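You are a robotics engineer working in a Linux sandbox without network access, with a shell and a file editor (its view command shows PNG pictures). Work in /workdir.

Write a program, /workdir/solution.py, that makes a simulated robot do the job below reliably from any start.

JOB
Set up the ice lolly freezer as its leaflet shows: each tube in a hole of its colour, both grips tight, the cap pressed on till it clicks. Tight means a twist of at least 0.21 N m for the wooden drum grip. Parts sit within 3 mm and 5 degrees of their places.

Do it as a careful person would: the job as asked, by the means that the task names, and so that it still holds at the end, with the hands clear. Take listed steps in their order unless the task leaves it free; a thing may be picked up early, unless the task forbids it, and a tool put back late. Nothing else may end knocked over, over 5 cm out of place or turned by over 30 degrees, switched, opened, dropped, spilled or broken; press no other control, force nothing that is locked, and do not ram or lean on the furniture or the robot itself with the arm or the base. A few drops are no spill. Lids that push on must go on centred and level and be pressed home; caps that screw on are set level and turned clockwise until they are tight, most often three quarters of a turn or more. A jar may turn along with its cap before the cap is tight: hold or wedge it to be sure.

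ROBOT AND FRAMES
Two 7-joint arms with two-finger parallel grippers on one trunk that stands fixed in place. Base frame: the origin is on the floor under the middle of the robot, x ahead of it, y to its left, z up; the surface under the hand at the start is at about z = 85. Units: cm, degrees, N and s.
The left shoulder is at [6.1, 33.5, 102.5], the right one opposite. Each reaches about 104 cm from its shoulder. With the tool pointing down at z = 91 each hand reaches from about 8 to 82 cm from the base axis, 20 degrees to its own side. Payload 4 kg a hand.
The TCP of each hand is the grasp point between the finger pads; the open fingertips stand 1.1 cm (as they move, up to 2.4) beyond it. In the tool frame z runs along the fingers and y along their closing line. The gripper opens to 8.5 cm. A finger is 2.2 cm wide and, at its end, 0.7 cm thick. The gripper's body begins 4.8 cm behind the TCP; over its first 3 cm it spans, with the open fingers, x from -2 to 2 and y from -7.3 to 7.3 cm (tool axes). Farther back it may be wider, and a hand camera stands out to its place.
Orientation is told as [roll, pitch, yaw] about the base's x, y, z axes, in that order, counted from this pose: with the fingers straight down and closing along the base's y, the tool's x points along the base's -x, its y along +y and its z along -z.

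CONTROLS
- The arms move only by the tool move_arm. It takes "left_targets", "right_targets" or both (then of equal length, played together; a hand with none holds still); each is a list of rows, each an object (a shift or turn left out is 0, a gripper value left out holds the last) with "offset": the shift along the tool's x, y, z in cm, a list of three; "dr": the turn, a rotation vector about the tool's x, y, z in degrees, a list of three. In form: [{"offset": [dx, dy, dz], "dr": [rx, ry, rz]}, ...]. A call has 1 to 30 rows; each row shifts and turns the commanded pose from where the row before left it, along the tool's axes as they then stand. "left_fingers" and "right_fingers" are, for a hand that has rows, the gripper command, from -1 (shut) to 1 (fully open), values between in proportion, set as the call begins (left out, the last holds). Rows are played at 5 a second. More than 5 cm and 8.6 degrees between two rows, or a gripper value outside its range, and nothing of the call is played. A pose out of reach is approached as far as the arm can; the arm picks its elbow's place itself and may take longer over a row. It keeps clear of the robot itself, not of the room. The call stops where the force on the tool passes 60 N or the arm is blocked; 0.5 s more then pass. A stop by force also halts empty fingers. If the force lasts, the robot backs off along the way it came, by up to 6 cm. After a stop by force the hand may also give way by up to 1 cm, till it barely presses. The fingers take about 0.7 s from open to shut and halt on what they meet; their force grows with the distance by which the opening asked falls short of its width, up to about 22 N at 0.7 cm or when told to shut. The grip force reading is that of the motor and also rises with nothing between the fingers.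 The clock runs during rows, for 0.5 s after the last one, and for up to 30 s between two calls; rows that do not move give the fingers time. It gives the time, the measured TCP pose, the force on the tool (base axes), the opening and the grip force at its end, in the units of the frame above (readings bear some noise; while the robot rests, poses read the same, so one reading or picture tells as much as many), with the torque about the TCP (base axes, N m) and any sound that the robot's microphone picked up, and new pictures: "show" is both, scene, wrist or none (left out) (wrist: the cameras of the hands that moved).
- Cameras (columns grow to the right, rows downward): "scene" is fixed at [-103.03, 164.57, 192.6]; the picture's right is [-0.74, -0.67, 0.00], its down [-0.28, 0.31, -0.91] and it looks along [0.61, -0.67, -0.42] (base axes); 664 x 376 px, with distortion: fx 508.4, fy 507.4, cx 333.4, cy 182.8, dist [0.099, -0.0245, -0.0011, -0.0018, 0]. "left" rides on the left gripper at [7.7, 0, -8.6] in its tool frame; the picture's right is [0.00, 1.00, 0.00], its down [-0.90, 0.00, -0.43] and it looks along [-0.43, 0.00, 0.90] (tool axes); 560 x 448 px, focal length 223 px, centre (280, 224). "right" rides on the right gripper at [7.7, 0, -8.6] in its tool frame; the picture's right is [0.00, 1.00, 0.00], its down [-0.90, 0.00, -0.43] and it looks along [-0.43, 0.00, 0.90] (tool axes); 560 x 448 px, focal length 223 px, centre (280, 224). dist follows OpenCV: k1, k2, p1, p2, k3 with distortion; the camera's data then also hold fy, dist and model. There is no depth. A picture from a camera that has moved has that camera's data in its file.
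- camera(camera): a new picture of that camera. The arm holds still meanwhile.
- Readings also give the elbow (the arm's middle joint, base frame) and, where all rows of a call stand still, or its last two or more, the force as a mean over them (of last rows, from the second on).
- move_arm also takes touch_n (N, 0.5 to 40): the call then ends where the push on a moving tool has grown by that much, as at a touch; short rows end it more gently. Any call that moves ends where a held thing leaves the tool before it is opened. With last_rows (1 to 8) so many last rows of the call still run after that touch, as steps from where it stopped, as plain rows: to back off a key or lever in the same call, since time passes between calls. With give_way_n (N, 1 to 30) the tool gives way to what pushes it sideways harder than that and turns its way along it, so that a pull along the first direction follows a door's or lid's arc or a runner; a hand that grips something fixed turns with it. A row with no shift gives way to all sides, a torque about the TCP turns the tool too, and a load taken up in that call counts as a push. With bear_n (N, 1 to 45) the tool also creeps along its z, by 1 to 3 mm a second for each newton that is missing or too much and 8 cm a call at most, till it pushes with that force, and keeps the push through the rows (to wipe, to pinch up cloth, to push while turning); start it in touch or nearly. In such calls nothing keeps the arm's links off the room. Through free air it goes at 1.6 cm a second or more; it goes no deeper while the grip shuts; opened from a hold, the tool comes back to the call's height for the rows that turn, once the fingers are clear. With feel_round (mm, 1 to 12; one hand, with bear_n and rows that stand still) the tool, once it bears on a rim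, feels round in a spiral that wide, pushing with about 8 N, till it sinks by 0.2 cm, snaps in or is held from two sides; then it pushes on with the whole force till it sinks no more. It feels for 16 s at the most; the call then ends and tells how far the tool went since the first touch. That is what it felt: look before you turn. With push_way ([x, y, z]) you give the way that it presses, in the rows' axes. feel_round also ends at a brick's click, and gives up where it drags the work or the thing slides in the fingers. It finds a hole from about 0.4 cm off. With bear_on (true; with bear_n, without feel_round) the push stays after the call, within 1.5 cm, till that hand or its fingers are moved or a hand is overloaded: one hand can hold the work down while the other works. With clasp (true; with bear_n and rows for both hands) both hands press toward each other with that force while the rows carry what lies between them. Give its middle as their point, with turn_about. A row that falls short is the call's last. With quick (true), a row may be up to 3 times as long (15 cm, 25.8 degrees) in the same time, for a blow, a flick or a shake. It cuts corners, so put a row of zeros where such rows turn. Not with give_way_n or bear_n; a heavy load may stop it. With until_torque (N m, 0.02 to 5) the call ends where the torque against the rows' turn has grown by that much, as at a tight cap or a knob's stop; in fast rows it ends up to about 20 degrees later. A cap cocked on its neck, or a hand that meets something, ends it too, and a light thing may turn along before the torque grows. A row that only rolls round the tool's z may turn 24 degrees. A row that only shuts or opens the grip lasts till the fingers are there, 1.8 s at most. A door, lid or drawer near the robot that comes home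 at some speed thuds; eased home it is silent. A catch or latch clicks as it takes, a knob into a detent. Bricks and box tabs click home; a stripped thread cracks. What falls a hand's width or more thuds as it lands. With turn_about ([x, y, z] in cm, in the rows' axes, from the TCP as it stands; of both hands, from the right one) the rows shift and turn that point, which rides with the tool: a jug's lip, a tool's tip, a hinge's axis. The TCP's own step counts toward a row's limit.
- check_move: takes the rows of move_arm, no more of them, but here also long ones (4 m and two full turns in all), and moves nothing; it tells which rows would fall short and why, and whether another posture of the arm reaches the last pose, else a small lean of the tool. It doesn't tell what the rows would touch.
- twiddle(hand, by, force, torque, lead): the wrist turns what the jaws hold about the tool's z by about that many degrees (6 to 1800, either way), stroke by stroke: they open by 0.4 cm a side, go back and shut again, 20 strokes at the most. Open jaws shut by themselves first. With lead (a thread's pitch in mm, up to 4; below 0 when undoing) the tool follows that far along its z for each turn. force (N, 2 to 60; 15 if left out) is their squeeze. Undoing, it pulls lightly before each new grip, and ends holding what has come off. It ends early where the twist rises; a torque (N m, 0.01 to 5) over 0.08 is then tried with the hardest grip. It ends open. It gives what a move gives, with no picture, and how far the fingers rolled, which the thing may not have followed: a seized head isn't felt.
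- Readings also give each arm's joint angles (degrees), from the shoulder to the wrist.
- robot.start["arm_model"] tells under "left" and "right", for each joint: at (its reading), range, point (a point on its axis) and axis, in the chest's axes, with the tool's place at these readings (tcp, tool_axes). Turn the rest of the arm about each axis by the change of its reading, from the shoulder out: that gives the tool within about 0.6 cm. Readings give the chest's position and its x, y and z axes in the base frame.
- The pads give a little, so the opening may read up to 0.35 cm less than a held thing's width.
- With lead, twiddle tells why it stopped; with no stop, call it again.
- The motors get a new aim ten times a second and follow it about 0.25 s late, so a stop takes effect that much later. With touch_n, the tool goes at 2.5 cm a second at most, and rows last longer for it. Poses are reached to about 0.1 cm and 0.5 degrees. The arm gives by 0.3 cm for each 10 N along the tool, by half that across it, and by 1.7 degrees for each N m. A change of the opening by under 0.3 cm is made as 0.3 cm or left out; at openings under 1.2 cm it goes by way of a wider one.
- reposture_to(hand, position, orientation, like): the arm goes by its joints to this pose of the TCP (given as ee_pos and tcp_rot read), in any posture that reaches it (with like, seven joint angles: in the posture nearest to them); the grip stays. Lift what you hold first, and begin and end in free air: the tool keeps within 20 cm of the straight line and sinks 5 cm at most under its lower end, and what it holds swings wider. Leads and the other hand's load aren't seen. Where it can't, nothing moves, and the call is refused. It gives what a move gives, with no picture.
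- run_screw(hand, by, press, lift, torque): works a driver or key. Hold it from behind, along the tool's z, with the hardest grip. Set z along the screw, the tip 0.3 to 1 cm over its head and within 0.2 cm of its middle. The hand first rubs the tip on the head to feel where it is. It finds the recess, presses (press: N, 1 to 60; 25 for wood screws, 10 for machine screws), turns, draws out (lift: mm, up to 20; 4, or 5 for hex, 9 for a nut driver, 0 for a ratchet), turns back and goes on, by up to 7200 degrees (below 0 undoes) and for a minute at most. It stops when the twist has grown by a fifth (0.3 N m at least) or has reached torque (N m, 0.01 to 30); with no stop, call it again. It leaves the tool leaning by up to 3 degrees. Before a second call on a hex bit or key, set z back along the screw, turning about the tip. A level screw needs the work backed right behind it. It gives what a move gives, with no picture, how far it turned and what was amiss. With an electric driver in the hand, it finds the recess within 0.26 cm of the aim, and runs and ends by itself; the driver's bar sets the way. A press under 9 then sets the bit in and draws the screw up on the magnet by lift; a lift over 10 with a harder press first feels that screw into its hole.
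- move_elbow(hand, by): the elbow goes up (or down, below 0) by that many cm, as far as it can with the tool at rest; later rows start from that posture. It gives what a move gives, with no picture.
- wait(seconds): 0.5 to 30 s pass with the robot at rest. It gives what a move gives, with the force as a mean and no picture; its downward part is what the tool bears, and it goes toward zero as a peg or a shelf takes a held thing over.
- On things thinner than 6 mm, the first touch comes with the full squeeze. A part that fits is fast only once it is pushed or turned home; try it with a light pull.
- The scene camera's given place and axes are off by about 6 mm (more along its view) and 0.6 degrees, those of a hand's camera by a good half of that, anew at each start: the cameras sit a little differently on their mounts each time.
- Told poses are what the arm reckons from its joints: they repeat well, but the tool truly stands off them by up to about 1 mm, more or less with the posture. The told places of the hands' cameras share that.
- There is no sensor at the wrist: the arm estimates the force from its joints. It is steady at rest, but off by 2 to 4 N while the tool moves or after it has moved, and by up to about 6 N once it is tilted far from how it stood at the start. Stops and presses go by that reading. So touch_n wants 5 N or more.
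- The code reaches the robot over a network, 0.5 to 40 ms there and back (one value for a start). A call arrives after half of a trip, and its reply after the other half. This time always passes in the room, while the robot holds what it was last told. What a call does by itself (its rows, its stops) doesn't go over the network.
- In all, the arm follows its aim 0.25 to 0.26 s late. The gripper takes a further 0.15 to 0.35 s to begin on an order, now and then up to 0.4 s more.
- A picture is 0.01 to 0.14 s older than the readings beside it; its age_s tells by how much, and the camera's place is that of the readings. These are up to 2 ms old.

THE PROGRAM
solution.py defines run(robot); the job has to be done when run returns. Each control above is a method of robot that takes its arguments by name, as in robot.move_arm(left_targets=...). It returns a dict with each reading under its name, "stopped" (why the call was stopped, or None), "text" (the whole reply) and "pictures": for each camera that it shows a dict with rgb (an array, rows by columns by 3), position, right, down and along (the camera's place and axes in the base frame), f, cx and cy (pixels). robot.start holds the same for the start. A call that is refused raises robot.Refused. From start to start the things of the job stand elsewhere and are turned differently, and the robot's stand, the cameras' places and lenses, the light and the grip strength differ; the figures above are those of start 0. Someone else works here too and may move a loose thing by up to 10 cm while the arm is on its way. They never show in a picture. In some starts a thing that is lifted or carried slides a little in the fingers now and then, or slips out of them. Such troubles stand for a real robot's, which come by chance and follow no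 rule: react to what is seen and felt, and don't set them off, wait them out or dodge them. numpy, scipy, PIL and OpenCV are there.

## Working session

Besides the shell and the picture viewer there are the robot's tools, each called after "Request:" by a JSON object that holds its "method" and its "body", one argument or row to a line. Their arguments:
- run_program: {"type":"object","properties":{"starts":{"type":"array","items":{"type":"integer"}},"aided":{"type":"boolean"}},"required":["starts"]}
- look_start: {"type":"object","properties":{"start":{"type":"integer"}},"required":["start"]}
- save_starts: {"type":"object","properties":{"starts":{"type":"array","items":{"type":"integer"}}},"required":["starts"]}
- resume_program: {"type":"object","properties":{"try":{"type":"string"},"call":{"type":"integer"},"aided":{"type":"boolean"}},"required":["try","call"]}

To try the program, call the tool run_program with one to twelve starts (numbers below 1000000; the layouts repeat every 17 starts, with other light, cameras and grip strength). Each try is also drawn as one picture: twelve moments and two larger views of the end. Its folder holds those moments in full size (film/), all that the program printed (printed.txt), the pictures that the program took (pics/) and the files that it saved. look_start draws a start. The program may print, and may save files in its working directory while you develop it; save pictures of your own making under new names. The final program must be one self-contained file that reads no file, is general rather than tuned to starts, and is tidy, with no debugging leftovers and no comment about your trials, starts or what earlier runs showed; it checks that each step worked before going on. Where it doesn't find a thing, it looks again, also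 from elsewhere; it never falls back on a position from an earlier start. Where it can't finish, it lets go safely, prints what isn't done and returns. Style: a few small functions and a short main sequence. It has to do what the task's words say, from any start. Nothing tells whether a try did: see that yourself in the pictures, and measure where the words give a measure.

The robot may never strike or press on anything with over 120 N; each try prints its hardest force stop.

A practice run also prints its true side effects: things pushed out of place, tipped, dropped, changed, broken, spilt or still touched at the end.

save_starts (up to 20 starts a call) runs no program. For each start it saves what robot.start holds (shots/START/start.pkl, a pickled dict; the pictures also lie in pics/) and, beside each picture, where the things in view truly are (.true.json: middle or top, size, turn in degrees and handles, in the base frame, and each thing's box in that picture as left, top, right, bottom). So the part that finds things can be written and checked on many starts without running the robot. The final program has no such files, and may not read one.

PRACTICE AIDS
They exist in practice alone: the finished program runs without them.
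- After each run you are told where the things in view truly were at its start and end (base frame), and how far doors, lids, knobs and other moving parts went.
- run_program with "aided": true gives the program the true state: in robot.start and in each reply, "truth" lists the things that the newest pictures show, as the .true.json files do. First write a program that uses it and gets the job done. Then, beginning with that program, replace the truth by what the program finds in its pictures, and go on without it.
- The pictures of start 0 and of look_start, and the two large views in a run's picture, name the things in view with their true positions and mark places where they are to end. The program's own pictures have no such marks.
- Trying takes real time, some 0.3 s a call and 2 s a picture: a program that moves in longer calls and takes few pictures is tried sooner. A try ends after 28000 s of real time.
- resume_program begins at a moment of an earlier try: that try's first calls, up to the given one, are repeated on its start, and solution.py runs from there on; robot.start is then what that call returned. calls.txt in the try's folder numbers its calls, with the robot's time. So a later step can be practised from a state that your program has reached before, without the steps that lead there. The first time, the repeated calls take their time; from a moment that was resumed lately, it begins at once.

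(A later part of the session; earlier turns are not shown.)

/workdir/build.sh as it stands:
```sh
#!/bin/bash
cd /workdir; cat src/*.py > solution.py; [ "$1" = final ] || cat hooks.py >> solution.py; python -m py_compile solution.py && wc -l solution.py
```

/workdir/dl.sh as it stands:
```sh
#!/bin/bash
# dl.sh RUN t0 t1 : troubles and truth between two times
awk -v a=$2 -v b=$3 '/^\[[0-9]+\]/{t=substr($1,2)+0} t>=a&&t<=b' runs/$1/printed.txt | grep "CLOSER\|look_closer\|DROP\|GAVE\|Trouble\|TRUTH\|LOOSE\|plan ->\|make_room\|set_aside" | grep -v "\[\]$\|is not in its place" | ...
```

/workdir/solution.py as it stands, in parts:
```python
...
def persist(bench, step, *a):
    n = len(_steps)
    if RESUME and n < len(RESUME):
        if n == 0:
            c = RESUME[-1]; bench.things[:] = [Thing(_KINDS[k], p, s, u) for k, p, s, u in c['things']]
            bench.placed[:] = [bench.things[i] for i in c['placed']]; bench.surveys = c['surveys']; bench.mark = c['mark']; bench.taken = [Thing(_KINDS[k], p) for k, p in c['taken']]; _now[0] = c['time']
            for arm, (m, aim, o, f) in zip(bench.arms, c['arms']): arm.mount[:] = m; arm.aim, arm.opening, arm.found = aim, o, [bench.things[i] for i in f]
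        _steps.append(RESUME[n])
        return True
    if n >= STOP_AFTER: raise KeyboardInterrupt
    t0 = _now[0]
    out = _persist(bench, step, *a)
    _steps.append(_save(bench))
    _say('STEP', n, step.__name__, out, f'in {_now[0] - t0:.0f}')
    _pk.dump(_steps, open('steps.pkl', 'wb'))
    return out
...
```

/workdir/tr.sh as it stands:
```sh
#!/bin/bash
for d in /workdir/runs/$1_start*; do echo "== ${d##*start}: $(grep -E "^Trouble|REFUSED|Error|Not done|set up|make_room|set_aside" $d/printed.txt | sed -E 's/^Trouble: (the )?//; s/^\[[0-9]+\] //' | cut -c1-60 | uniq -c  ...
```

Request:
{"method": "run_program", "body": {
  "starts": [215,144,145,146,147,148,149,150,151,152,153,154],
  "aided": false
}}

```text
start 215: the program ran to its end; ended at 1372 s after 719 calls; force stops 0; side effects: none; picture: runs/035_start215/film.png
truly, at the start (base frame, cm): ice lolly drum middle [34.9, 23.0, 92.9], turned -90.0 degrees; tube plate middle [40.5, 51.0, 86.9], turned -90.0 degrees; red lolly tube middle [23.0, 2.5, 91.3], turned -90.0 degrees; green lolly tube middle [28.0, 2.5, 91.3], turned -90.0 degrees; orange lolly tube middle [33.0, 2.5, 91.3], turned -90.0 degrees; orange lolly tube middle [47.7, -7.1, 91.3], turned 49.0 degrees; green lolly tube middle [28.0, -2.5, 91.3], turned -90.0 degrees; red lolly tube middle [23.0, -2.5, 91.3], turned -90.0 degrees; red lolly tube middle [49.5, -13.2, 91.3], turned -28.0 degrees; green lolly tube middle [39.1, -22.2, 86.3], turned -154.0 degrees; orange lolly tube middle [33.0, -7.5, 91.3], turned -90.0 degrees; orange lolly tube middle [33.0, -12.5, 91.3], turned -90.0 degrees; green lolly tube middle [42.8, -18.3, 90.5], turned 166.0 degrees; red lolly tube middle [23.0, -12.5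, 91.3], turned -90.0 degrees; salt basket middle [25.2, 59.2, 89.6], turned -156.0 degrees; yellow stick cup middle [38.7, -10.5, 91.3], turned 31.0 degrees
truly, at the end (base frame, cm): ice lolly drum middle [34.9, 23.0, 92.9], turned -90.0 degrees; tube plate middle [35.5, 22.9, 99.4], turned 90.0 degrees; red lolly tube middle [33.7, 30.0, 95.6], turned 91.0 degrees; green lolly tube middle [40.7, 28.0, 95.6], turned 86.0 degrees; orange lolly tube middle [42.4, 20.9, 95.6], turned -103.0 degrees; orange lolly tube middle [28.4, 21.1, 95.6], turned -52.0 degrees; green lolly tube middle [40.5, 17.7, 95.6], turned -167.0 degrees; red lolly tube middle [37.3, 29.8, 95.6], turned -46.0 degrees; red lolly tube middle [33.6, 15.9, 95.6], turned 45.0 degrees; green lolly tube middle [30.4, 17.7, 95.6], turned 136.0 degrees; orange lolly tube middle [42.6, 24.9, 95.6], turned 118.0 degrees; orange lolly tube middle [28.5, 24.8, 95.6], turned 117.0 degrees; green lolly tube middle [30.4, 28.1, 95.6], turned -120.0 degrees; red lolly tube middle [37.3, 15.9, 95.6], turned 166.0 degrees; salt basket middle [35.5, 22.9, 98.4], turned -52.0 degrees; yellow stick cup middle [26.7, 14.2, 95.7], turned -108.0 degrees
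                                                                                                                                                                                                                                                                                                                                                                                                                                                                                                                                                                                                                                                                                                                                                                                                                                                                                                                                                                                                                                                                                                                                                                                                                                                                                                                                                                                                                                                                                                                                                                                                                                                                                                                                                                                                                                                                                                                                                                                                                                                                                                                                                                                                                                                                                                                                                                                                                                                                                                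                                                                                        
END 1371.8

start 144: the program ran to its end; ended at 1354 s after 721 calls; force stops 0; side effects: none; picture: runs/035_start144/film.png
truly, at the start (base frame, cm): ice lolly drum middle [39.9, 8.0, 92.9], turned -90.0 degrees; tube plate middle [45.5, 36.0, 86.9], turned -90.0 degrees; red lolly tube middle [28.0, -12.5, 91.3], turned -90.0 degrees; green lolly tube middle [51.3, -26.2, 91.3], turned 59.0 degrees; orange lolly tube middle [38.0, -12.5, 91.3], turned -90.0 degrees; orange lolly tube middle [38.0, -17.5, 91.3], turned -90.0 degrees; green lolly tube middle [33.0, -17.5, 91.3], turned -90.0 degrees; red lolly tube middle [28.0, -17.5, 91.3], turned -90.0 degrees; red lolly tube middle [28.0, -22.5, 91.3], turned -90.0 degrees; green lolly tube middle [43.5, -18.4, 91.3], turned -123.0 degrees; orange lolly tube middle [33.3, -37.2, 86.3], turned 18.0 degrees; orange lolly tube middle [39.5, -33.2, 90.5], turned 178.0 degrees; green lolly tube middle [33.0, -27.5, 91.3], turned -90.0 degrees; red lolly tube middle [28.0, -27.5, 91.3], turned -90.0 degrees; salt basket middle [27.0, 47.6, 89.6], turned -178.0 degrees; yellow stick cup middle [44.8, -24.0, 91.3], turned 0.0 degrees
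truly, at the end (base frame, cm): ice lolly drum middle [39.9, 8.0, 92.9], turned -90.0 degrees; tube plate middle [40.4, 8.0, 99.4], turned -90.0 degrees; red lolly tube middle [42.3, 0.9, 95.6], turned 77.0 degrees; green lolly tube middle [35.5, 13.2, 95.6], turned -62.0 degrees; orange lolly tube middle [47.4, 6.1, 95.6], turned -120.0 degrees; orange lolly tube middle [47.5, 9.9, 95.6], turned -102.0 degrees; green lolly tube middle [45.5, 2.7, 95.6], turned -83.0 degrees; red lolly tube middle [42.4, 14.9, 95.6], turned -44.0 degrees; red lolly tube middle [38.7, 15.0, 95.6], turned 10.0 degrees; green lolly tube middle [45.7, 13.0, 95.6], turned -123.0 degrees; orange lolly tube middle [33.4, 6.0, 95.6], turned 166.0 degrees; orange lolly tube middle [33.5, 10.0, 95.6], turned 91.0 degrees; green lolly tube middle [35.4, 2.8, 95.6], turned 119.0 degrees; red lolly tube middle [38.5, 1.0, 95.6], turned -64.0 degrees; salt basket middle [40.4, 8.0, 98.4], turned -57.0 degrees; yellow stick cup middle [31.7, -0.8, 95.7], turned -134.0 degrees
                                                                                                                                                                                                                                                                                                                                                                                                                                                                                                                                                                                                                                                                                                                                                                                                                                                                                                                                                                                                                                                                                                                                                                                                                                                                                                                                                                                       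                                                                                                                                                                                                                                                                                                                                                                                                                                                                                                                                                                                                                                                                                                                                                                                                                                                                                                                                                                                                                                                                                                                                                                                                 
END 1354.0

start 145: the program ran to its end; ended at 1364 s after 730 calls; force stops 0; side effects: none; picture: runs/035_start145/film.png
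truly, at the start (base frame, cm): ice lolly drum middle [34.9, 28.0, 92.9], turned -90.0 degrees; tube plate middle [40.5, 56.0, 86.9], turned -90.0 degrees; red lolly tube middle [23.0, 7.5, 91.3], turned -90.0 degrees; green lolly tube middle [37.6, -1.9, 91.3], turned -90.0 degrees; orange lolly tube middle [33.0, 7.5, 91.3], turned -90.0 degrees; orange lolly tube middle [33.0, 2.5, 91.3], turned -90.0 degrees; green lolly tube middle [28.0, 2.5, 91.3], turned -90.0 degrees; red lolly tube middle [46.0, -11.0, 91.3], turned -167.0 degrees; red lolly tube middle [47.4, -4.2, 91.3], turned -20.0 degrees; green lolly tube middle [28.0, -2.5, 91.3], turned -90.0 degrees; orange lolly tube middle [38.9, 2.8, 91.3], turned 159.0 degrees; orange lolly tube middle [38.7, -17.5, 86.3], turned -16.0 degrees; green lolly tube middle [28.0, -7.5, 91.3], turned -90.0 degrees; red lolly tube middle [27.5, -13.2, 90.5], turned -61.0 degrees; salt basket middle [20.7, 66.8, 89.6], turned -95.0 degrees; yellow stick cup middle [41.0, -7.0, 91.3], turned -90.0 degrees
truly, at the end (base frame, cm): ice lolly drum middle [34.9, 28.0, 92.9], turned -90.0 degrees; tube plate middle [35.5, 28.0, 99.4], turned 89.0 degrees; red lolly tube middle [37.4, 21.1, 95.6], turned 178.0 degrees; green lolly tube middle [30.4, 22.8, 95.6], turned -16.0 degrees; orange lolly tube middle [28.5, 29.8, 95.6], turned 96.0 degrees; orange lolly tube middle [42.6, 29.7, 95.6], turned -83.0 degrees; green lolly tube middle [30.5, 33.2, 95.6], turned 102.0 degrees; red lolly tube middle [33.5, 21.1, 95.6], turned -109.0 degrees; red lolly tube middle [33.6, 35.1, 95.6], turned 54.0 degrees; green lolly tube middle [40.5, 33.1, 95.6], turned 136.0 degrees; orange lolly tube middle [42.4, 25.9, 95.6],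 turned 174.0 degrees; orange lolly tube middle [28.5, 26.1, 95.6], turned -15.0 degrees; green lolly tube middle [40.5, 22.7, 95.6], turned -165.0 degrees; salt basket middle [35.3, 28.1, 98.4], turned 168.0 degrees; yellow stick cup middle [26.6, 19.2, 95.7], turned 123.0 degrees; wooden drum grip middle [35.5, 41.0, 102.5], turned -136.0 degrees
                                                                                                                                                                                                                                                                                                                                                                                                                                                                                                                                                                                                                                                                                                                                                                                                                                                                                                                                                                                                                                                                                                                                                                                                                                                                                                                                                                                                                                                                                                                                                                                                                                                                                                                                                                                                                                                                                                                                                                                                                                                                                                                                 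                                                                                                                                                                                                                                                                                                                                                                                                                                                       
END 1364.2

start 146: the program ran to its end; ended at 1689 s after 858 calls; force stops 0; side effects: none; picture: runs/035_start146/film.png
truly, at the start (base frame, cm): ice lolly drum middle [34.9, 18.0, 92.9], turned -90.0 degrees; tube plate middle [40.5, 46.0, 86.9], turned -90.0 degrees; red lolly tube middle [23.4, -27.5, 86.3], turned -169.0 degrees; green lolly tube middle [28.0, -2.5, 91.3], turned -90.0 degrees; orange lolly tube middle [46.8, -12.5, 91.3], turned -88.0 degrees; orange lolly tube middle [49.6, -17.7, 91.3], turned -66.0 degrees; green lolly tube middle [28.0, -7.5, 91.3], turned -90.0 degrees; red lolly tube middle [36.8, -7.4, 91.3], turned 100.0 degrees; red lolly tube middle [23.0, -12.5, 91.3], turned -90.0 degrees; green lolly tube middle [28.0, -12.5, 91.3], turned -90.0 degrees; orange lolly tube middle [33.0, -12.5, 91.3], turned -90.0 degrees; orange lolly tube middle [33.0, -17.5, 91.3], turned -90.0 degrees; green lolly tube middle [37.5, -21.8, 91.3], turned -87.0 degrees; red lolly tube middle [23.0, -17.5, 91.3], turned -90.0 degrees; salt basket middle [25.8, 53.7, 89.6], turned 19.0 degrees; yellow stick cup middle [41.0, -17.0, 91.3], turned -90.0 degrees
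truly, at the end (base frame, cm): ice lolly drum middle [34.9, 18.0, 92.9], turned -90.0 degrees; tube plate middle [35.4, 18.1, 99.4], turned 90.0 degrees; red lolly tube middle [33.7, 11.1, 95.6], turned 61.0 degrees; green lolly tube middle [40.4, 12.9, 95.6], turned -178.0 degrees; orange lolly tube middle [28.4, 16.2, 95.6], turned -145.0 degrees; orange lolly tube middle [28.5, 20.1, 95.6], turned -122.0 degrees; green lolly tube middle [40.7, 23.3, 95.6], turned -23.0 degrees; red lolly tube middle [37.3, 11.1, 95.6], turned -48.0 degrees; red lolly tube middle [33.5, 25.0, 95.6], turned -84.0 degrees; green lolly tube middle [30.3, 23.3, 95.6], turned 101.0 degrees; orange lolly tube middle [42.6, 20.0, 95.6], turned -172.0 degrees; green lolly tube middle [30.4, 13.0, 95.6], turned 7.0 degrees; red lolly tube middle [37.2, 25.1, 95.6], turned 105.0 degrees; salt basket middle [35.4, 18.1, 98.4], turned 126.0 degrees; yellow stick cup middle [26.6, 9.3, 95.7], turned 127.0 degrees; wooden drum grip middle [35.5, 5.0, 102.5], turned 20.0 degrees
                                                                                                                                                                                                                                                                                                                                                                                                                                                                                                                                                                                                                                                                                                                                                                                                                                                                                                                                                                                                                                                                                                                                                                                                                                                                                                                                                                                 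                                                                                                                                                                                                                                                                                                                                                                                                                                                                                                                                                                                                                                                                                                                                                                                                                                                                                                                                                                                                                                                                                                                                                                                                       
END 1688.8

start 147: the program ran to its end; ended at 1351 s after 709 calls; force stops 0; side effects: none; picture: runs/035_start147/film.png
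truly, at the start (base frame, cm): ice lolly drum middle [34.9, 23.0, 92.9], turned -90.0 degrees; tube plate middle [40.5, 51.0, 86.9], turned -90.0 degrees; red lolly tube middle [23.0, 2.5, 91.3], turned -90.0 degrees; green lolly tube middle [28.0, 2.5, 91.3], turned -90.0 degrees; orange lolly tube middle [33.0, 2.5, 91.3], turned -90.0 degrees; orange lolly tube middle [47.7, -7.1, 91.3], turned 49.0 degrees; green lolly tube middle [28.0, -2.5, 91.3], turned -90.0 degrees; red lolly tube middle [23.0, -2.5, 91.3], turned -90.0 degrees; red lolly tube middle [49.5, -13.2, 91.3], turned -28.0 degrees; green lolly tube middle [39.1, -22.2, 86.3], turned -154.0 degrees; orange lolly tube middle [33.0, -7.5, 91.3], turned -90.0 degrees; orange lolly tube middle [33.0, -12.5, 91.3], turned -90.0 degrees; green lolly tube middle [42.8, -18.3, 90.5], turned 166.0 degrees; red lolly tube middle [23.0, -12.5, 91.3], turned -90.0 degrees; salt basket middle [25.2, 59.2, 89.6], turned -156.0 degrees; yellow stick cup middle [38.7, -10.5, 91.3], turned 31.0 degrees
truly, at the end (base frame, cm): ice lolly drum middle [35.0, 23.0, 92.9], turned -90.0 degrees; tube plate middle [35.5, 23.0, 99.4], turned -90.0 degrees; red lolly tube middle [33.8, 30.1, 95.6], turned 106.0 degrees; green lolly tube middle [40.7, 28.3, 95.6], turned 78.0 degrees; orange lolly tube middle [42.6, 20.9, 95.6], turned -88.0 degrees; orange lolly tube middle [28.5, 21.1, 95.6], turned 128.0 degrees; green lolly tube middle [40.6, 17.7, 95.6], turned -178.0 degrees; red lolly tube middle [37.5, 29.9, 95.6], turned -49.0 degrees; red lolly tube middle [33.8, 15.9, 95.6], turned 36.0 degrees; green lolly tube middle [30.5, 17.8, 95.6], turned 136.0 degrees; orange lolly tube middle [28.6, 25.0, 95.6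], turned 115.0 degrees; green lolly tube middle [30.4, 28.2, 95.6], turned -126.0 degrees; red lolly tube middle [37.4, 16.0, 95.6], turned 174.0 degrees; salt basket middle [35.7, 22.9, 98.4], turned -60.0 degrees; yellow stick cup middle [26.7, 14.2, 95.7], turned -109.0 degrees; wooden drum grip middle [35.5, 10.0, 102.5], turned 37.0 degrees
                                                                                                                                                                                                                                                                                                                                                                                                                                                                                                                                                                                                                                                                                                                                                                                                                                                                                                                                                                                                                                                                                                                                                                                                                                                                                                                                                                                                                                                                                                                                                                                                                                                                                                                                                                                                                                                                                                                                                                                                                                                                                                                                   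                                                                                                                                                                                                                                                                                                                                                                                                                                                     
END 1350.5

start 148: the program ran to its end; ended at 1353 s after 735 calls; force stops 0; side effects: none; picture: runs/035_start148/film.png
truly, at the start (base frame, cm): ice lolly drum middle [34.9, 23.0, 92.9], turned -90.0 degrees; tube plate middle [40.5, 51.0, 86.9], turned -90.0 degrees; red lolly tube middle [23.0, 2.5, 91.3], turned -90.0 degrees; green lolly tube middle [28.0, 2.5, 91.3], turned -90.0 degrees; orange lolly tube middle [33.0, 2.5, 91.3], turned -90.0 degrees; orange lolly tube middle [48.8, -7.8, 91.3], turned -15.0 degrees; green lolly tube middle [38.0, -23.6, 86.3], turned 180.0 degrees; red lolly tube middle [23.0, -2.5, 91.3], turned -90.0 degrees; red lolly tube middle [23.0, -7.5, 91.3], turned -90.0 degrees; green lolly tube middle [31.5, -22.5, 86.3], turned 3.0 degrees; orange lolly tube middle [50.4, -14.4, 91.3], turned -28.0 degrees; orange lolly tube middle [39.1, 2.6, 91.3], turned 101.0 degrees; green lolly tube middle [28.0, -12.5, 91.3], turned -90.0 degrees; red lolly tube middle [28.0, -7.5, 91.3], turned -17.0 degrees; salt basket middle [23.7, 55.0, 89.6], turned -90.0 degrees; yellow stick cup middle [40.6, -10.1, 91.3], turned 94.0 degrees
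truly, at the end (base frame, cm): ice lolly drum middle [34.9, 23.0, 92.9], turned -90.0 degrees; tube plate middle [35.5, 22.9, 99.4], turned 90.0 degrees; red lolly tube middle [37.5, 29.8, 95.6], turned -5.0 degrees; green lolly tube middle [40.5, 17.6, 95.6], turned -72.0 degrees; orange lolly tube middle [42.4, 20.9, 95.6], turned -93.0 degrees; orange lolly tube middle [28.4, 25.0, 95.6], turned 89.0 degrees; green lolly tube middle [30.5, 28.1, 95.6], turned 136.0 degrees; red lolly tube middle [37.3, 15.9, 95.6], turned 87.0 degrees; red lolly tube middle [33.6, 29.9, 95.6], turned -70.0 degrees; green lolly tube middle [30.2, 17.8, 95.6], turned -15.0 degrees; orange lolly tube middle [28.4, 21.1, 95.6], turned -45.0 degrees; orange lolly tube middle [42.5, 24.7, 95.6], turned 112.0 degrees; green lolly tube middle [40.8, 28.0, 95.6], turned 35.0 degrees; red lolly tube middle [33.5, 15.9, 95.6], turned 24.0 degrees; salt basket middle [35.6, 22.8, 98.4], turned -168.0 degrees; yellow stick cup middle [26.7, 14.1, 95.7], turned -55.0 degrees
                                                                                                                                                                                                                                                                                                                                                                                                                                                                                                                                                                                                                                                                                                                                                                                                                                                                                                                                                                                                                                                                                                                                                                                                                                                                                                                                                                                   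                                                                                                                                                                                                                                                                                                                                                                                                                                                                                                                                                                                                                                                                                                                                                                                                                                                                                                                                                                                                                                                                                                                                                                                                     
END 1353.2

start 149: the program ran to its end; ended at 1555 s after 825 calls; force stops 0; side effects: none; picture: runs/035_start149/film.png
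truly, at the start (base frame, cm): ice lolly drum middle [39.9, 13.0, 92.9], turned -90.0 degrees; tube plate middle [45.5, 41.0, 86.9], turned -90.0 degrees; red lolly tube middle [40.1, -32.4, 86.3], turned 17.0 degrees; green lolly tube middle [33.0, -7.5, 91.3], turned -90.0 degrees; orange lolly tube middle [38.0, -7.5, 91.3], turned -90.0 degrees; orange lolly tube middle [38.0, -12.5, 91.3], turned -90.0 degrees; green lolly tube middle [33.0, -12.5, 91.3], turned -90.0 degrees; red lolly tube middle [55.0, -21.0, 91.3], turned 46.0 degrees; red lolly tube middle [35.5, -32.5, 86.3], turned -161.0 degrees; green lolly tube middle [33.0, -17.5, 91.3], turned -90.0 degrees; orange lolly tube middle [38.0, -17.5, 91.3], turned -90.0 degrees; orange lolly tube middle [38.0, -22.5, 91.3], turned -90.0 degrees; green lolly tube middle [44.7, -28.2, 90.5], turned -84.0 degrees; red lolly tube middle [28.0, -22.5, 91.3], turned -90.0 degrees; salt basket middle [30.8, 50.4, 89.6], turned -16.0 degrees; yellow stick cup middle [47.8, -20.5, 91.3], turned 10.0 degrees
truly, at the end (base frame, cm): ice lolly drum middle [39.9, 13.0, 92.9], turned -90.0 degrees; tube plate middle [40.5, 13.0, 99.4], turned 90.0 degrees; red lolly tube middle [38.6, 5.9, 95.6], turned -164.0 degrees; green lolly tube middle [45.4, 7.8, 95.6], turned -120.0 degrees; orange lolly tube middle [47.5, 14.7, 95.6], turned -87.0 degrees; green lolly tube middle [45.7, 18.0, 95.6], turned 32.0 degrees; red lolly tube middle [42.3, 6.0, 95.6], turned -13.0 degrees; green lolly tube middle [35.4, 18.2, 95.6], turned 96.0 degrees; orange lolly tube middle [33.5, 14.9, 95.6], turned 34.0 degrees; orange lolly tube middle [33.4, 11.2, 95.6], turned -132.0 degrees; green lolly tube middle [35.5, 7.8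, 95.6], turned 136.0 degrees; salt basket middle [40.6, 12.9, 98.4], turned 106.0 degrees; yellow stick cup middle [31.5, 4.2, 95.7], turned 161.0 degrees; wooden drum grip middle [40.5, 0.0, 102.5], turned 17.0 degrees; blue basket cap middle [40.6, 12.9, 101.8], turned 108.0 degrees; cookie can lid middle [52.0, 80.0, 95.2], turned 90.0 degrees
                                                                                                                                                                                                                                                                                                                                                                                                                                                                                                                                                                                                                                                                                                                                                                                                                                                                                                                                                                                                                                                                                                                                                                                                                                                                                                                                                                                                                                                                                                                                                                                                                                                                                                                                                                                                                                                                                                                                                                                                                                                                                                                                  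                                                                                                                                                                                                                                                                                                                                                                                                                                                      
END 1555.1

start 150: the program ran to its end; ended at 1512 s after 773 calls; force stops 0; side effects: none; picture: runs/035_start150/film.png
truly, at the start (base frame, cm): ice lolly drum middle [46.7, 14.8, 92.9], turned -178.0 degrees; tube plate middle [50.5, 46.0, 86.9], turned -90.0 degrees; red lolly tube middle [33.0, -2.5, 91.3], turned -90.0 degrees; green lolly tube middle [38.0, -2.5, 91.3], turned -90.0 degrees; orange lolly tube middle [43.0, -2.5, 91.3], turned -90.0 degrees; orange lolly tube middle [48.2, -11.6, 91.3], turned -123.0 degrees; green lolly tube middle [38.0, -7.5, 91.3], turned -90.0 degrees; red lolly tube middle [33.0, -7.5, 91.3], turned -90.0 degrees; red lolly tube middle [33.0, -12.5, 91.3], turned -90.0 degrees; green lolly tube middle [38.0, -12.5, 91.3], turned -90.0 degrees; orange lolly tube middle [56.9, -14.8, 91.3], turned -149.0 degrees; orange lolly tube middle [44.3, -27.5, 86.3], turned 177.0 degrees; green lolly tube middle [38.0, -17.5, 91.3], turned -90.0 degrees; red lolly tube middle [49.7, -23.2, 90.5], turned 13.0 degrees; salt basket middle [34.9, 52.7, 89.6], turned 39.0 degrees; yellow stick cup middle [51.0, -17.0, 91.3], turned -90.0 degrees
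truly, at the end (base frame, cm): ice lolly drum middle [46.7, 14.8, 92.9], turned -178.0 degrees; tube plate middle [46.6, 14.2, 99.4], turned 2.0 degrees; red lolly tube middle [39.7, 11.9, 95.6], turned 44.0 degrees; green lolly tube middle [52.0, 9.2, 95.6], turned 164.0 degrees; orange lolly tube middle [45.0, 7.1, 95.6], turned 156.0 degrees; orange lolly tube middle [48.9, 7.3, 95.6], turned -63.0 degrees; green lolly tube middle [41.7, 8.8, 95.6], turned 111.0 degrees; red lolly tube middle [53.8, 12.6, 95.6], turned -122.0 degrees; red lolly tube middle [53.7, 16.5, 95.6], turned -169.0 degrees; green lolly tube middle [51.7, 19.5, 95.6], turned -73.0 degrees; orange lolly tube middle [48.4, 21.3, 95.6], turned -156.0 degrees; orange lolly tube middle [44.6, 21.2, 95.6], turned 107.0 degrees; green lolly tube middle [41.3, 19.1, 95.6], turned -120.0 degrees; red lolly tube middle [39.5, 15.9, 95.6], turned 14.0 degrees; salt basket middle [46.6, 14.2, 98.4], turned -121.0 degrees; yellow stick cup middle [37.4, 22.7, 95.7], turned -68.0 degrees
                                                                                                                                                                                                                                                                                                                                                                                                                                                                                                                                                                                                                                                                                                                                                                                                                                                                                                                                                                                                                                                                                                                                                                                                                                                                                                                                                                                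                                                                                                                                                                                                                                                                                                                                                                                                                                                                                                                                                                                                                                                                                                                                                                                                                                                                                                                                                                                                                                                                                                                                                                                                        
END 1512.0

start 151: the program ran to its end; ended at 1474 s after 770 calls; force stops 0; side effects: none; picture: runs/035_start151/film.png
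truly, at the start (base frame, cm): ice lolly drum middle [44.9, 23.0, 92.9], turned -90.0 degrees; tube plate middle [50.5, 51.0, 86.9], turned -90.0 degrees; red lolly tube middle [48.6, 4.0, 91.3], turned -80.0 degrees; green lolly tube middle [38.0, 2.5, 91.3], turned -90.0 degrees; orange lolly tube middle [43.0, 2.5, 91.3], turned -90.0 degrees; orange lolly tube middle [43.0, -2.5, 91.3], turned -90.0 degrees; green lolly tube middle [38.0, -2.5, 91.3], turned -90.0 degrees; red lolly tube middle [50.4, -7.9, 91.3], turned -52.0 degrees; red lolly tube middle [43.9, -18.2, 90.5], turned -37.0 degrees; green lolly tube middle [38.0, -7.5, 91.3], turned -90.0 degrees; orange lolly tube middle [57.0, -14.3, 91.3], turned 138.0 degrees; orange lolly tube middle [43.0, -12.5, 91.3], turned -90.0 degrees; green lolly tube middle [38.0, -12.5, 91.3], turned -90.0 degrees; red lolly tube middle [37.2, -18.3, 90.5], turned 90.0 degrees; salt basket middle [33.7, 55.0, 89.6], turned -90.0 degrees; yellow stick cup middle [49.3, -15.3, 91.3], turned 91.0 degrees
truly, at the end (base frame, cm): ice lolly drum middle [44.9, 23.0, 92.9], turned -90.0 degrees; tube plate middle [45.6, 23.1, 99.4], turned 90.0 degrees; red lolly tube middle [47.4, 16.1, 95.6], turned 33.0 degrees; green lolly tube middle [40.6, 28.3, 95.6], turned 71.0 degrees; orange lolly tube middle [52.5, 21.1, 95.6], turned -135.0 degrees; orange lolly tube middle [52.7, 25.0, 95.6], turned 163.0 degrees; green lolly tube middle [40.6, 17.9, 95.6], turned 59.0 degrees; red lolly tube middle [47.6, 30.0, 95.6], turned 22.0 degrees; red lolly tube middle [43.8, 16.1, 95.6], turned 15.0 degrees; green lolly tube middle [50.6, 17.8, 95.6], turned -171.0 degrees; orange lolly tube middle [38.6, 21.2, 95.6],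 turned 110.0 degrees; orange lolly tube middle [38.6, 25.0, 95.6], turned 14.0 degrees; green lolly tube middle [50.9, 28.2, 95.6], turned 80.0 degrees; red lolly tube middle [43.8, 30.2, 95.6], turned 179.0 degrees; salt basket middle [45.7, 23.0, 98.4], turned 26.0 degrees; yellow stick cup middle [36.7, 14.2, 95.7], turned -6.0 degrees
                                                                                                                                                                                                                                                                                                                                                                                                                                                                                                                                                                                                                                                                                                                                                                                                                                                                                                                                                                                                                                                                                                                                                                                                                                                                                                                                                                                                                                                                                                                                                                                                                                                                                                                                                                                                                                                                                                                                                                                                                                                                                                                                          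                                                                                                                                                                                                                                                                                                                                                                                                                                              
END 1474.3

start 152: the program ran to its end; ended at 1509 s after 777 calls; force stops 0; side effects: none; picture: runs/035_start152/film.png
truly, at the start (base frame, cm): ice lolly drum middle [34.9, 28.0, 92.9], turned -90.0 degrees; tube plate middle [40.3, 59.5, 86.9], turned -86.0 degrees; red lolly tube middle [21.7, -13.2, 90.5], turned 140.0 degrees; green lolly tube middle [28.0, 7.5, 91.3], turned -90.0 degrees; orange lolly tube middle [33.0, 7.5, 91.3], turned -90.0 degrees; orange lolly tube middle [33.0, 2.5, 91.3], turned -90.0 degrees; green lolly tube middle [28.0, 2.5, 91.3], turned -90.0 degrees; red lolly tube middle [47.2, -9.1, 91.3], turned 139.0 degrees; red lolly tube middle [38.4, 6.4, 91.3], turned 35.0 degrees; green lolly tube middle [28.0, -2.5, 91.3], turned -90.0 degrees; orange lolly tube middle [50.0, -2.1, 91.3], turned 38.0 degrees; orange lolly tube middle [33.0, -7.5, 91.3], turned -90.0 degrees; green lolly tube middle [38.9, -0.9, 91.3], turned 152.0 degrees; red lolly tube middle [23.0, -7.5, 91.3], turned -90.0 degrees; salt basket middle [24.8, 64.2, 89.6], turned -78.0 degrees; yellow stick cup middle [40.8, -11.6, 91.3], turned -51.0 degrees
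truly, at the end (base frame, cm): ice lolly drum middle [34.9, 28.0, 92.9], turned -90.0 degrees; tube plate middle [35.6, 28.0, 99.4], turned 90.0 degrees; green lolly tube middle [30.5, 22.8, 95.6], turned 75.0 degrees; orange lolly tube middle [28.5, 30.0, 95.6], turned 97.0 degrees; orange lolly tube middle [42.6, 29.8, 95.6], turned -79.0 degrees; green lolly tube middle [30.6, 33.2, 95.6], turned 60.0 degrees; red lolly tube middle [33.7, 35.1, 95.6], turned -133.0 degrees; red lolly tube middle [33.8, 20.9, 95.6], turned 62.0 degrees; orange lolly tube middle [28.4, 26.1, 95.6], turned -66.0 degrees; orange lolly tube middle [42.5, 26.0, 95.6], turned -62.0 degrees; green lolly tube middle [40.6, 22.7, 95.6], turned 148.0 degrees; red lolly tube middle [37.5, 21.0, 95.6], turned 113.0 degrees; salt basket middle [35.5, 28.0, 98.4], turned 20.0 degrees; yellow stick cup middle [26.6, 19.2, 95.7], turned 162.0 degrees; wooden drum grip middle [35.5, 41.0, 102.5], turned -160.0 degrees; wooden drum grip middle [35.5, 15.0, 102.5], turned 145.0 degrees
                                                                                                                                                                                                                                                                                                                                                                                                                                                                                                                                                                                                                                                                                                                                                                                                                                                                                                                                                                                                                                                                                                                                                                                                                                                                                                                                                                              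                                                                                                                                                                                                                                                                                                                                                                                                                                                                                                                                                                                                                                                                                                                                                                                                                                                                                                                                                                                                                                                                                                                                                                                                          
END 1509.4

start 153: the program ran to its end; ended at 1313 s after 708 calls; force stops 0; side effects: none; picture: runs/035_start153/film.png
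truly, at the start (base frame, cm): ice lolly drum middle [34.9, 18.0, 92.9], turned -90.0 degrees; tube plate middle [40.5, 46.0, 86.9], turned -90.0 degrees; red lolly tube middle [23.0, -2.5, 91.3], turned -90.0 degrees; green lolly tube middle [28.0, -2.5, 91.3], turned -90.0 degrees; orange lolly tube middle [33.0, -2.5, 91.3], turned -90.0 degrees; orange lolly tube middle [45.0, -13.3, 91.3], turned -94.0 degrees; green lolly tube middle [25.9, -23.2, 90.5], turned -41.0 degrees; red lolly tube middle [38.0, -4.2, 91.3], turned -137.0 degrees; red lolly tube middle [42.0, -20.3, 91.3], turned -124.0 degrees; green lolly tube middle [23.0, -12.5, 91.3], turned 73.0 degrees; orange lolly tube middle [33.0, -12.5, 91.3], turned -90.0 degrees; orange lolly tube middle [35.2, -27.5, 86.3], turned 179.0 degrees; green lolly tube middle [28.0, -17.5, 91.3], turned -90.0 degrees; red lolly tube middle [23.0, -17.5, 91.3], turned -90.0 degrees; salt basket middle [24.7, 55.9, 89.6], turned -176.0 degrees; yellow stick cup middle [49.2, -18.9, 91.3], turned 37.0 degrees
truly, at the end (base frame, cm): ice lolly drum middle [34.9, 18.0, 92.9], turned -90.0 degrees; tube plate middle [35.5, 17.9, 99.4], turned 90.0 degrees; red lolly tube middle [37.3, 11.0, 95.6], turned -176.0 degrees; green lolly tube middle [40.6, 12.7, 95.6], turned -84.0 degrees; orange lolly tube middle [42.4, 15.9, 95.6], turned -90.0 degrees; orange lolly tube middle [28.6, 19.9, 95.6], turned 0.0 degrees; green lolly tube middle [30.5, 12.7, 95.6], turned 36.0 degrees; red lolly tube middle [37.3, 24.9, 95.6], turned 165.0 degrees; red lolly tube middle [33.7, 24.9, 95.6], turned -45.0 degrees; green lolly tube middle [40.7, 23.1, 95.6], turned -115.0 degrees; orange lolly tube middle [42.6, 19.7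, 95.6], turned 1.0 degrees; orange lolly tube middle [28.4, 15.9, 95.6], turned 77.0 degrees; green lolly tube middle [30.5, 23.1, 95.6], turned 56.0 degrees; red lolly tube middle [33.7, 10.9, 95.6], turned -38.0 degrees; salt basket middle [35.5, 18.0, 98.4], turned -78.0 degrees; yellow stick cup middle [26.7, 9.2, 95.7], turned -63.0 degrees
                                                                                                                                                                                                                                                                                                                                                                                                                                                                                                                                                                                                                                                                                                                                                                                                                                                                                                                                                                                                                                                                                                                                                                                                                                                                                                                                                                                                                                                                                                                                                                                                                                                                                                                                                                                                                                                                                                                                                                                                                                                                                                                                   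                                                                                                                                                                                                                                                                                                                                                                                                                                                     
END 1313.0

start 154: the program ran to its end; ended at 1319 s after 697 calls; force stops 0; side effects: none; picture: runs/035_start154/film.png
truly, at the start (base frame, cm): ice lolly drum middle [38.3, 20.5, 92.9], turned 14.0 degrees; tube plate middle [40.3, 50.5, 86.9], turned -89.0 degrees; red lolly tube middle [23.4, 1.8, 91.3], turned -89.0 degrees; green lolly tube middle [28.4, 1.9, 91.3], turned -89.0 degrees; orange lolly tube middle [33.4, 2.0, 91.3], turned -89.0 degrees; orange lolly tube middle [33.5, -3.0, 91.3], turned -89.0 degrees; green lolly tube middle [28.5, -3.1, 91.3], turned -89.0 degrees; red lolly tube middle [49.5, -10.4, 91.3], turned 75.0 degrees; red lolly tube middle [23.6, -8.2, 91.3], turned -89.0 degrees; green lolly tube middle [28.6, -8.1, 91.3], turned -89.0 degrees; orange lolly tube middle [26.9, -23.1, 86.3], turned -10.0 degrees; orange lolly tube middle [33.6, -13.0, 91.3], turned -89.0 degrees; green lolly tube middle [49.6, -15.7, 91.3], turned 168.0 degrees; red lolly tube middle [23.6, -13.2, 91.3], turned -89.0 degrees; yellow stick cup middle [41.6, -12.4, 91.3], turned -89.0 degrees; wooden drum grip middle [40.9, 1.6, 89.7], turned 91.0 degrees
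truly, at the end (base frame, cm): ice lolly drum middle [38.3, 20.4, 92.9], turned 14.0 degrees; tube plate middle [38.2, 21.0, 99.4], turned -166.0 degrees; red lolly tube middle [31.9, 17.4, 95.6], turned 101.0 degrees; green lolly tube middle [44.5, 17.5, 95.6], turned 133.0 degrees; orange lolly tube middle [38.3, 13.8, 95.6], turned -29.0 degrees; orange lolly tube middle [41.8, 14.6, 95.6], turned 102.0 degrees; green lolly tube middle [42.0, 27.2, 95.6], turned 22.0 degrees; red lolly tube middle [30.9, 21.0, 95.6], turned 66.0 degrees; red lolly tube middle [44.5, 24.6, 95.6], turned -158.0 degrees; green lolly tube middle [34.4, 14.8, 95.6], turned 123.0 degrees; orange lolly tube middle [38.4, 28.1, 95.6], turned 45.0 degrees; red lolly tube middle [45.4, 20.8, 95.6], turned -152.0 degrees; salt basket middle [38.2, 21.0, 98.4], turned 106.0 degrees; yellow stick cup middle [48.9, 14.7, 95.7], turned -141.0 degrees; wooden drum grip middle [50.8, 24.2, 102.5], turned 95.0 degrees; wooden drum grip middle [25.6, 17.8, 102.5], turned -99.0 degrees
                                                                                                                                                                                                                                                                                                                                                                                                                                                                                                                                                                                                                                                                                                                                                                                                                                                                                                                                                                                                                                                                                                                                                                                                                                                                                                                                                                              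                                                                                                                                                                                                                                                                                                                                                                                                                                                                                                                                                                                                                                                                                                                                                                                                                                                                                                                                                                                                                                                                                                                                                                                                          
END 1319.1
```

```bash
cd /workdir && ./tr.sh 035 | cut -c1-260; export OMP_NUM_THREADS=1; cat endv.py | head -30; python3 endv.py $(ls -d runs/035_start* | xargs -n1 basename)
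```

```text
== 144: The freezer is set up.;
== 145: The freezer is set up.;
== 146: red tube has left the fingers;red tube is not in its place;orange tube has left the fingers;orange tube is not in its place;The freezer is set up.;
== 147: The freezer is set up.;
== 148: The freezer is set up.;
== 149: cup has left the fingers;cup is not in its place;The freezer is set up.;
== 150: plate is not where it was;plate is not in its place;The freezer is set up.;
== 151: cap is not where it was;cap is not in its place;The freezer is set up.;
== 152: make_room ;next part is not in sight and in reach;grip is not in its place;The freezer is set up.;
== 153: The freezer is set up.;
== 154: The freezer is set up.;
== 215: The freezer is set up.;
"""the last hand pictures that show the filled plate"""
from lv import *
ims=[];labs=[]
for run in sys.argv[1:]:
    L=log(run); f=[f for f in L['fits'] if f['kind']=='holder'][-1]; p=pic(run,f['pics'][0],f['mount'])
    st=pickle.load(open(f'runs/{run}/steps.pkl','rb'))[-1]; c=[t for t in st['things'] if t[0]=='plate'][0][1][:3,3]
    m=p.project(c+2*UP).round().astype(int); im=cv2.copyMakeBorder((p.rgb*255).astype(np.uint8),200,200,200,200,0)[m[1]+60:m[1]+340,m[0]+60:m[0]+340]
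    ims.append(np.ascontiguousarray(im)); labs.append(run[-3:])
mont(ims,'/workdir/v/a.png',cols=4,labels=labs)
```

View /workdir/v/a.png

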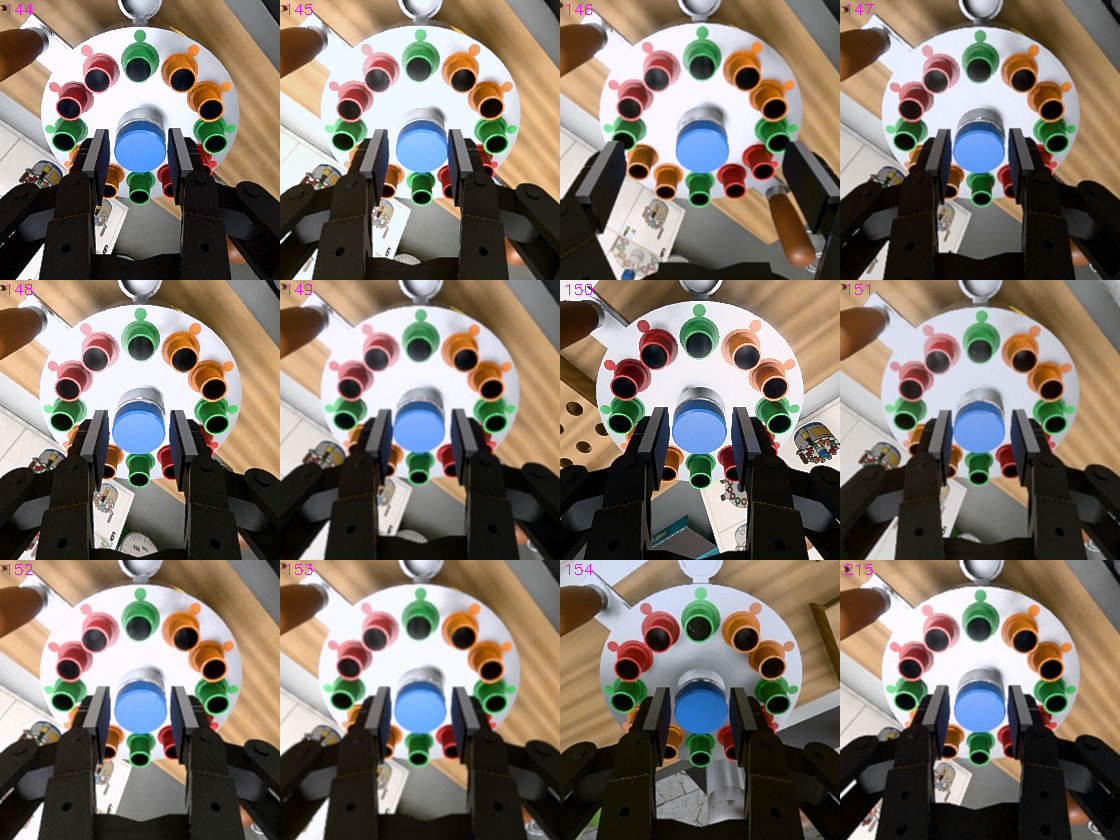

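```bash
cd /workdir && ./dl.sh 035_start152 200 700 170 | head -30; grep -n "survey ->" -A22 runs/035_start152/printed.txt | grep -i "survey\|grip" | cut -c1-120 | head -20; ./dl.sh 035_start215 500 700 170 | head
```

```text
[330] plan -> right grip [47.76 8.72 87.2 ] ax[ 0.12 -0.99 0. ] s0.47 lean -90.0 foot [2.6 0. 1.3] p1 spin 0 (0.4s)
[358] plan -> left grip [ 37.86 -0.3 117.95] ax[-0.01 0.69 0.73] s0.00 lean 0.0 foot [-0. 0. 7.2] p0 spin 90 (0.3s)
[539] make_room 
!the next part is not in sight and in reach
[639] look_closer ['grip [47.72 1.94 87.22] ax[-0.89 0.45 -0.01] s0.39']
[679] CLOSER [47.72 1.94] ['orange tube [49.98 -2.11 91.36] ax[0. 0. 1.] s0.69', 'grip [47.77 1.95 87.2 ] ax[-0.9 0.44 -0. ] s0.42'] pics [70, 71, 72]
[679] plan -> right grip [47.77 1.95 87.21] ax[-0.9 0.44 -0. ] s0.42 lean -75.0 foot [4.06 0. 2.64] p1 spin 0 (1.2s)
13:[50] survey -> left
19-        grip [47.78 61.48 89.42] ax[0. 0. 1.] s0.43
20-        grip [48.03 58.3  89.12] ax[0. 0. 1.] s0.36 (30.0s)
117:[242] survey -> right
135-        grip [47.76  8.72 87.2 ] ax[ 0.12 -0.99  0.  ] s0.47
136-        grip [47.78 61.48 89.78] ax[0. 0. 1.] s0.43
137-        grip [48.03 58.3  89.78] ax[0. 0. 1.] s0.36 (33.8s)
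149:[302] survey -> left
167-        grip [47.76  8.72 87.2 ] ax[ 0.12 -0.99  0.  ] s0.47 (25.7s)
252:[577] survey -> left
290:[679] survey -> right
308-        grip [47.77  1.95 87.21] ax[-0.9   0.44 -0.  ] s0.42 (71.1s)
309-[679] install ======== grip
310-[679] plan -> right grip [47.77  1.95 87.21] ax[-0.9   0.44 -0.  ] s0.42 lean -75.0 foot [4.06 0.   2.64] p1 spin 0 
[512] plan -> right grip [39.01 5.27 87.21] ax[-0.58 -0.82 0.01] s0.56 lean -75.0 foot [2.51 0. 2.82] p1 spin 0 (1.7s)
[538] plan -> left grip [ 37.96 -0.27 117.97] ax[-0. 0.64 0.77] s0.00 lean 0.0 foot [-0. 0. 7.9] p0 spin 75 (0.6s)
```

```bash
cd /workdir && cat resume.py; awk '$2>530 && $2<560' runs/034_start215/calls.txt | head -5; grep -n " 5[3-5][0-9]\.[0-9]" runs/034_start215/calls.txt | cut -c1-100 | head -30
```

```text
"""python resume.py RUN STEP [STOP]: build a solution.py that goes on after that step of the run"""
import sys,pickle,base64,subprocess,zlib
run,k=sys.argv[1],int(sys.argv[2])
steps=pickle.load(open(f'runs/{run}/steps.pkl','rb'))[:k+1]
steps=[dict(result=s['result']) for s in steps[:-1]]+steps[-1:] if 0 else steps
st=pickle.load(open(f"shots/{int(run.split('start')[1])%17}/start.pkl",'rb'))
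start={k:st[k] for k in ('arm_model','chest position','chest axes')}
subprocess.run('./build.sh')
with open('solution.py','a') as f:
    f.write(f"import base64, zlib\nRESUME, START = _pk.loads(zlib.decompress(base64.b64decode({base64.b64encode(zlib.compress(pickle.dumps((steps,start))))!r})))\n")
    if len(sys.argv)>3: f.write(f"STOP_AFTER = {sys.argv[3]}\n")
t=steps[-1]['time']
print('time',t,[l.strip() for l in open(f'runs/{run}/calls.txt') if l[0].isdigit() and abs(float(l.split()[1])-t)<0.06])
233 530.3 s move_arm
234 531.0 s move_arm
235 531.1 s camera
236 533.3 s move_arm
237 534.8 s move_arm
233:233 530.3 s move_arm
234:234 531.0 s move_arm
235:235 531.1 s camera
236:236 533.3 s move_arm
237:237 534.8 s move_arm
238:238 536.6 s move_arm
239:239 537.3 s move_arm
240:240 541.5 s move_arm
241:241 545.3 s move_arm
242:242 546.0 s move_arm
243:243 546.0 s camera
244:244 547.0 s move_elbow
245:245 548.8 s move_arm
246:246 549.5 s move_arm
247:247 549.5 s camera
248:248 552.2 s move_arm
249:249 553.7 s move_arm
250:250 553.7 s camera
251:251 555.2 s move_arm
252:252 556.1 s move_elbow
253:253 558.4 s move_arm
254:254 559.1 s move_arm
255:255 559.2 s camera
```

```bash
cd /workdir && python3 resume.py 034_start215 6 9 && sed -i 's/arm.aim, arm.opening, arm.found = aim, o, /arm.aim, arm.opening, arm.found = arm.pose, arm.width, /' solution.py && grep -c "arm.found = arm.pose" solution.py
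```

```text
1550 solution.py
time 517.2 ['225 517.2 s move_arm', '226 517.2 s camera']
1
```

Request:
{"method": "resume_program", "body": {
  "try": "034_start215",
  "call": 240
}}

```text
start 215: the program ran to its end; ended at 906 s after 123 calls; force stops 0; side effects: none; picture: runs/036_start215/film.png
truly, at the start (base frame, cm): ice lolly drum middle [34.9, 23.0, 92.9], turned -90.0 degrees; tube plate middle [40.5, 51.0, 86.9], turned -90.0 degrees; red lolly tube middle [23.0, 2.5, 91.3], turned -90.0 degrees; green lolly tube middle [28.0, 2.5, 91.3], turned -90.0 degrees; orange lolly tube middle [33.0, 2.5, 91.3], turned -90.0 degrees; orange lolly tube middle [47.7, -7.1, 91.3], turned 49.0 degrees; green lolly tube middle [28.0, -2.5, 91.3], turned -90.0 degrees; red lolly tube middle [23.0, -2.5, 91.3], turned -90.0 degrees; red lolly tube middle [49.5, -13.2, 91.3], turned -28.0 degrees; green lolly tube middle [39.1, -22.2, 86.3], turned -154.0 degrees; orange lolly tube middle [33.0, -7.5, 91.3], turned -90.0 degrees; orange lolly tube middle [33.0, -12.5, 91.3], turned -90.0 degrees; green lolly tube middle [42.8, -18.3, 90.5], turned 166.0 degrees; red lolly tube middle [23.0, -12.5, 91.3], turned -90.0 degrees; salt basket middle [25.2, 59.2, 89.6], turned -156.0 degrees; yellow stick cup middle [38.7, -10.5, 91.3], turned 31.0 degrees
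truly, at the end (base frame, cm): ice lolly drum middle [34.9, 23.0, 92.9], turned -90.0 degrees; tube plate middle [35.6, 23.0, 99.4], turned 90.0 degrees; red lolly tube middle [23.0, 2.5, 91.3], turned -90.0 degrees; green lolly tube middle [28.0, 2.5, 91.3], turned -90.0 degrees; orange lolly tube middle [33.0, 2.5, 91.3], turned -90.0 degrees; orange lolly tube middle [47.7, -7.1, 91.3], turned 49.0 degrees; green lolly tube middle [28.0, -2.5, 91.3], turned -90.0 degrees; red lolly tube middle [23.0, -2.5, 91.3], turned -90.0 degrees; red lolly tube middle [49.5, -13.2, 91.3], turned -28.0 degrees; green lolly tube middle [39.1, -22.2, 86.3], turned -153.0 degrees; orange lolly tube middle [33.0, -7.5, 91.3], turned -90.0 degrees; orange lolly tube middle [33.0, -12.5, 91.3], turned -90.0 degrees; green lolly tube middle [42.8, -18.3, 90.5], turned 166.0 degrees; red lolly tube middle [23.0, -12.5, 91.3], turned -90.0 degrees; salt basket middle [25.2, 59.2, 89.6], turned -156.0 degrees; yellow stick cup middle [38.7, -10.5, 91.3], turned 31.0 degrees
                                                                                                                                                                                                                                                                                                                                                                                                                                                                                                                                                                                                                                                                                                                                                                                                                                                                                                                                                                                                                                                                                                                                                                                                                                                                                                                                                                            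                                                                                                                                                                                                                                                                                                                                                                                                                                                                                                                                                                                                                                                                                                                                                                                                                                                                                                                                                                                                                                                                                                                                                                                                             
END 905.8
```

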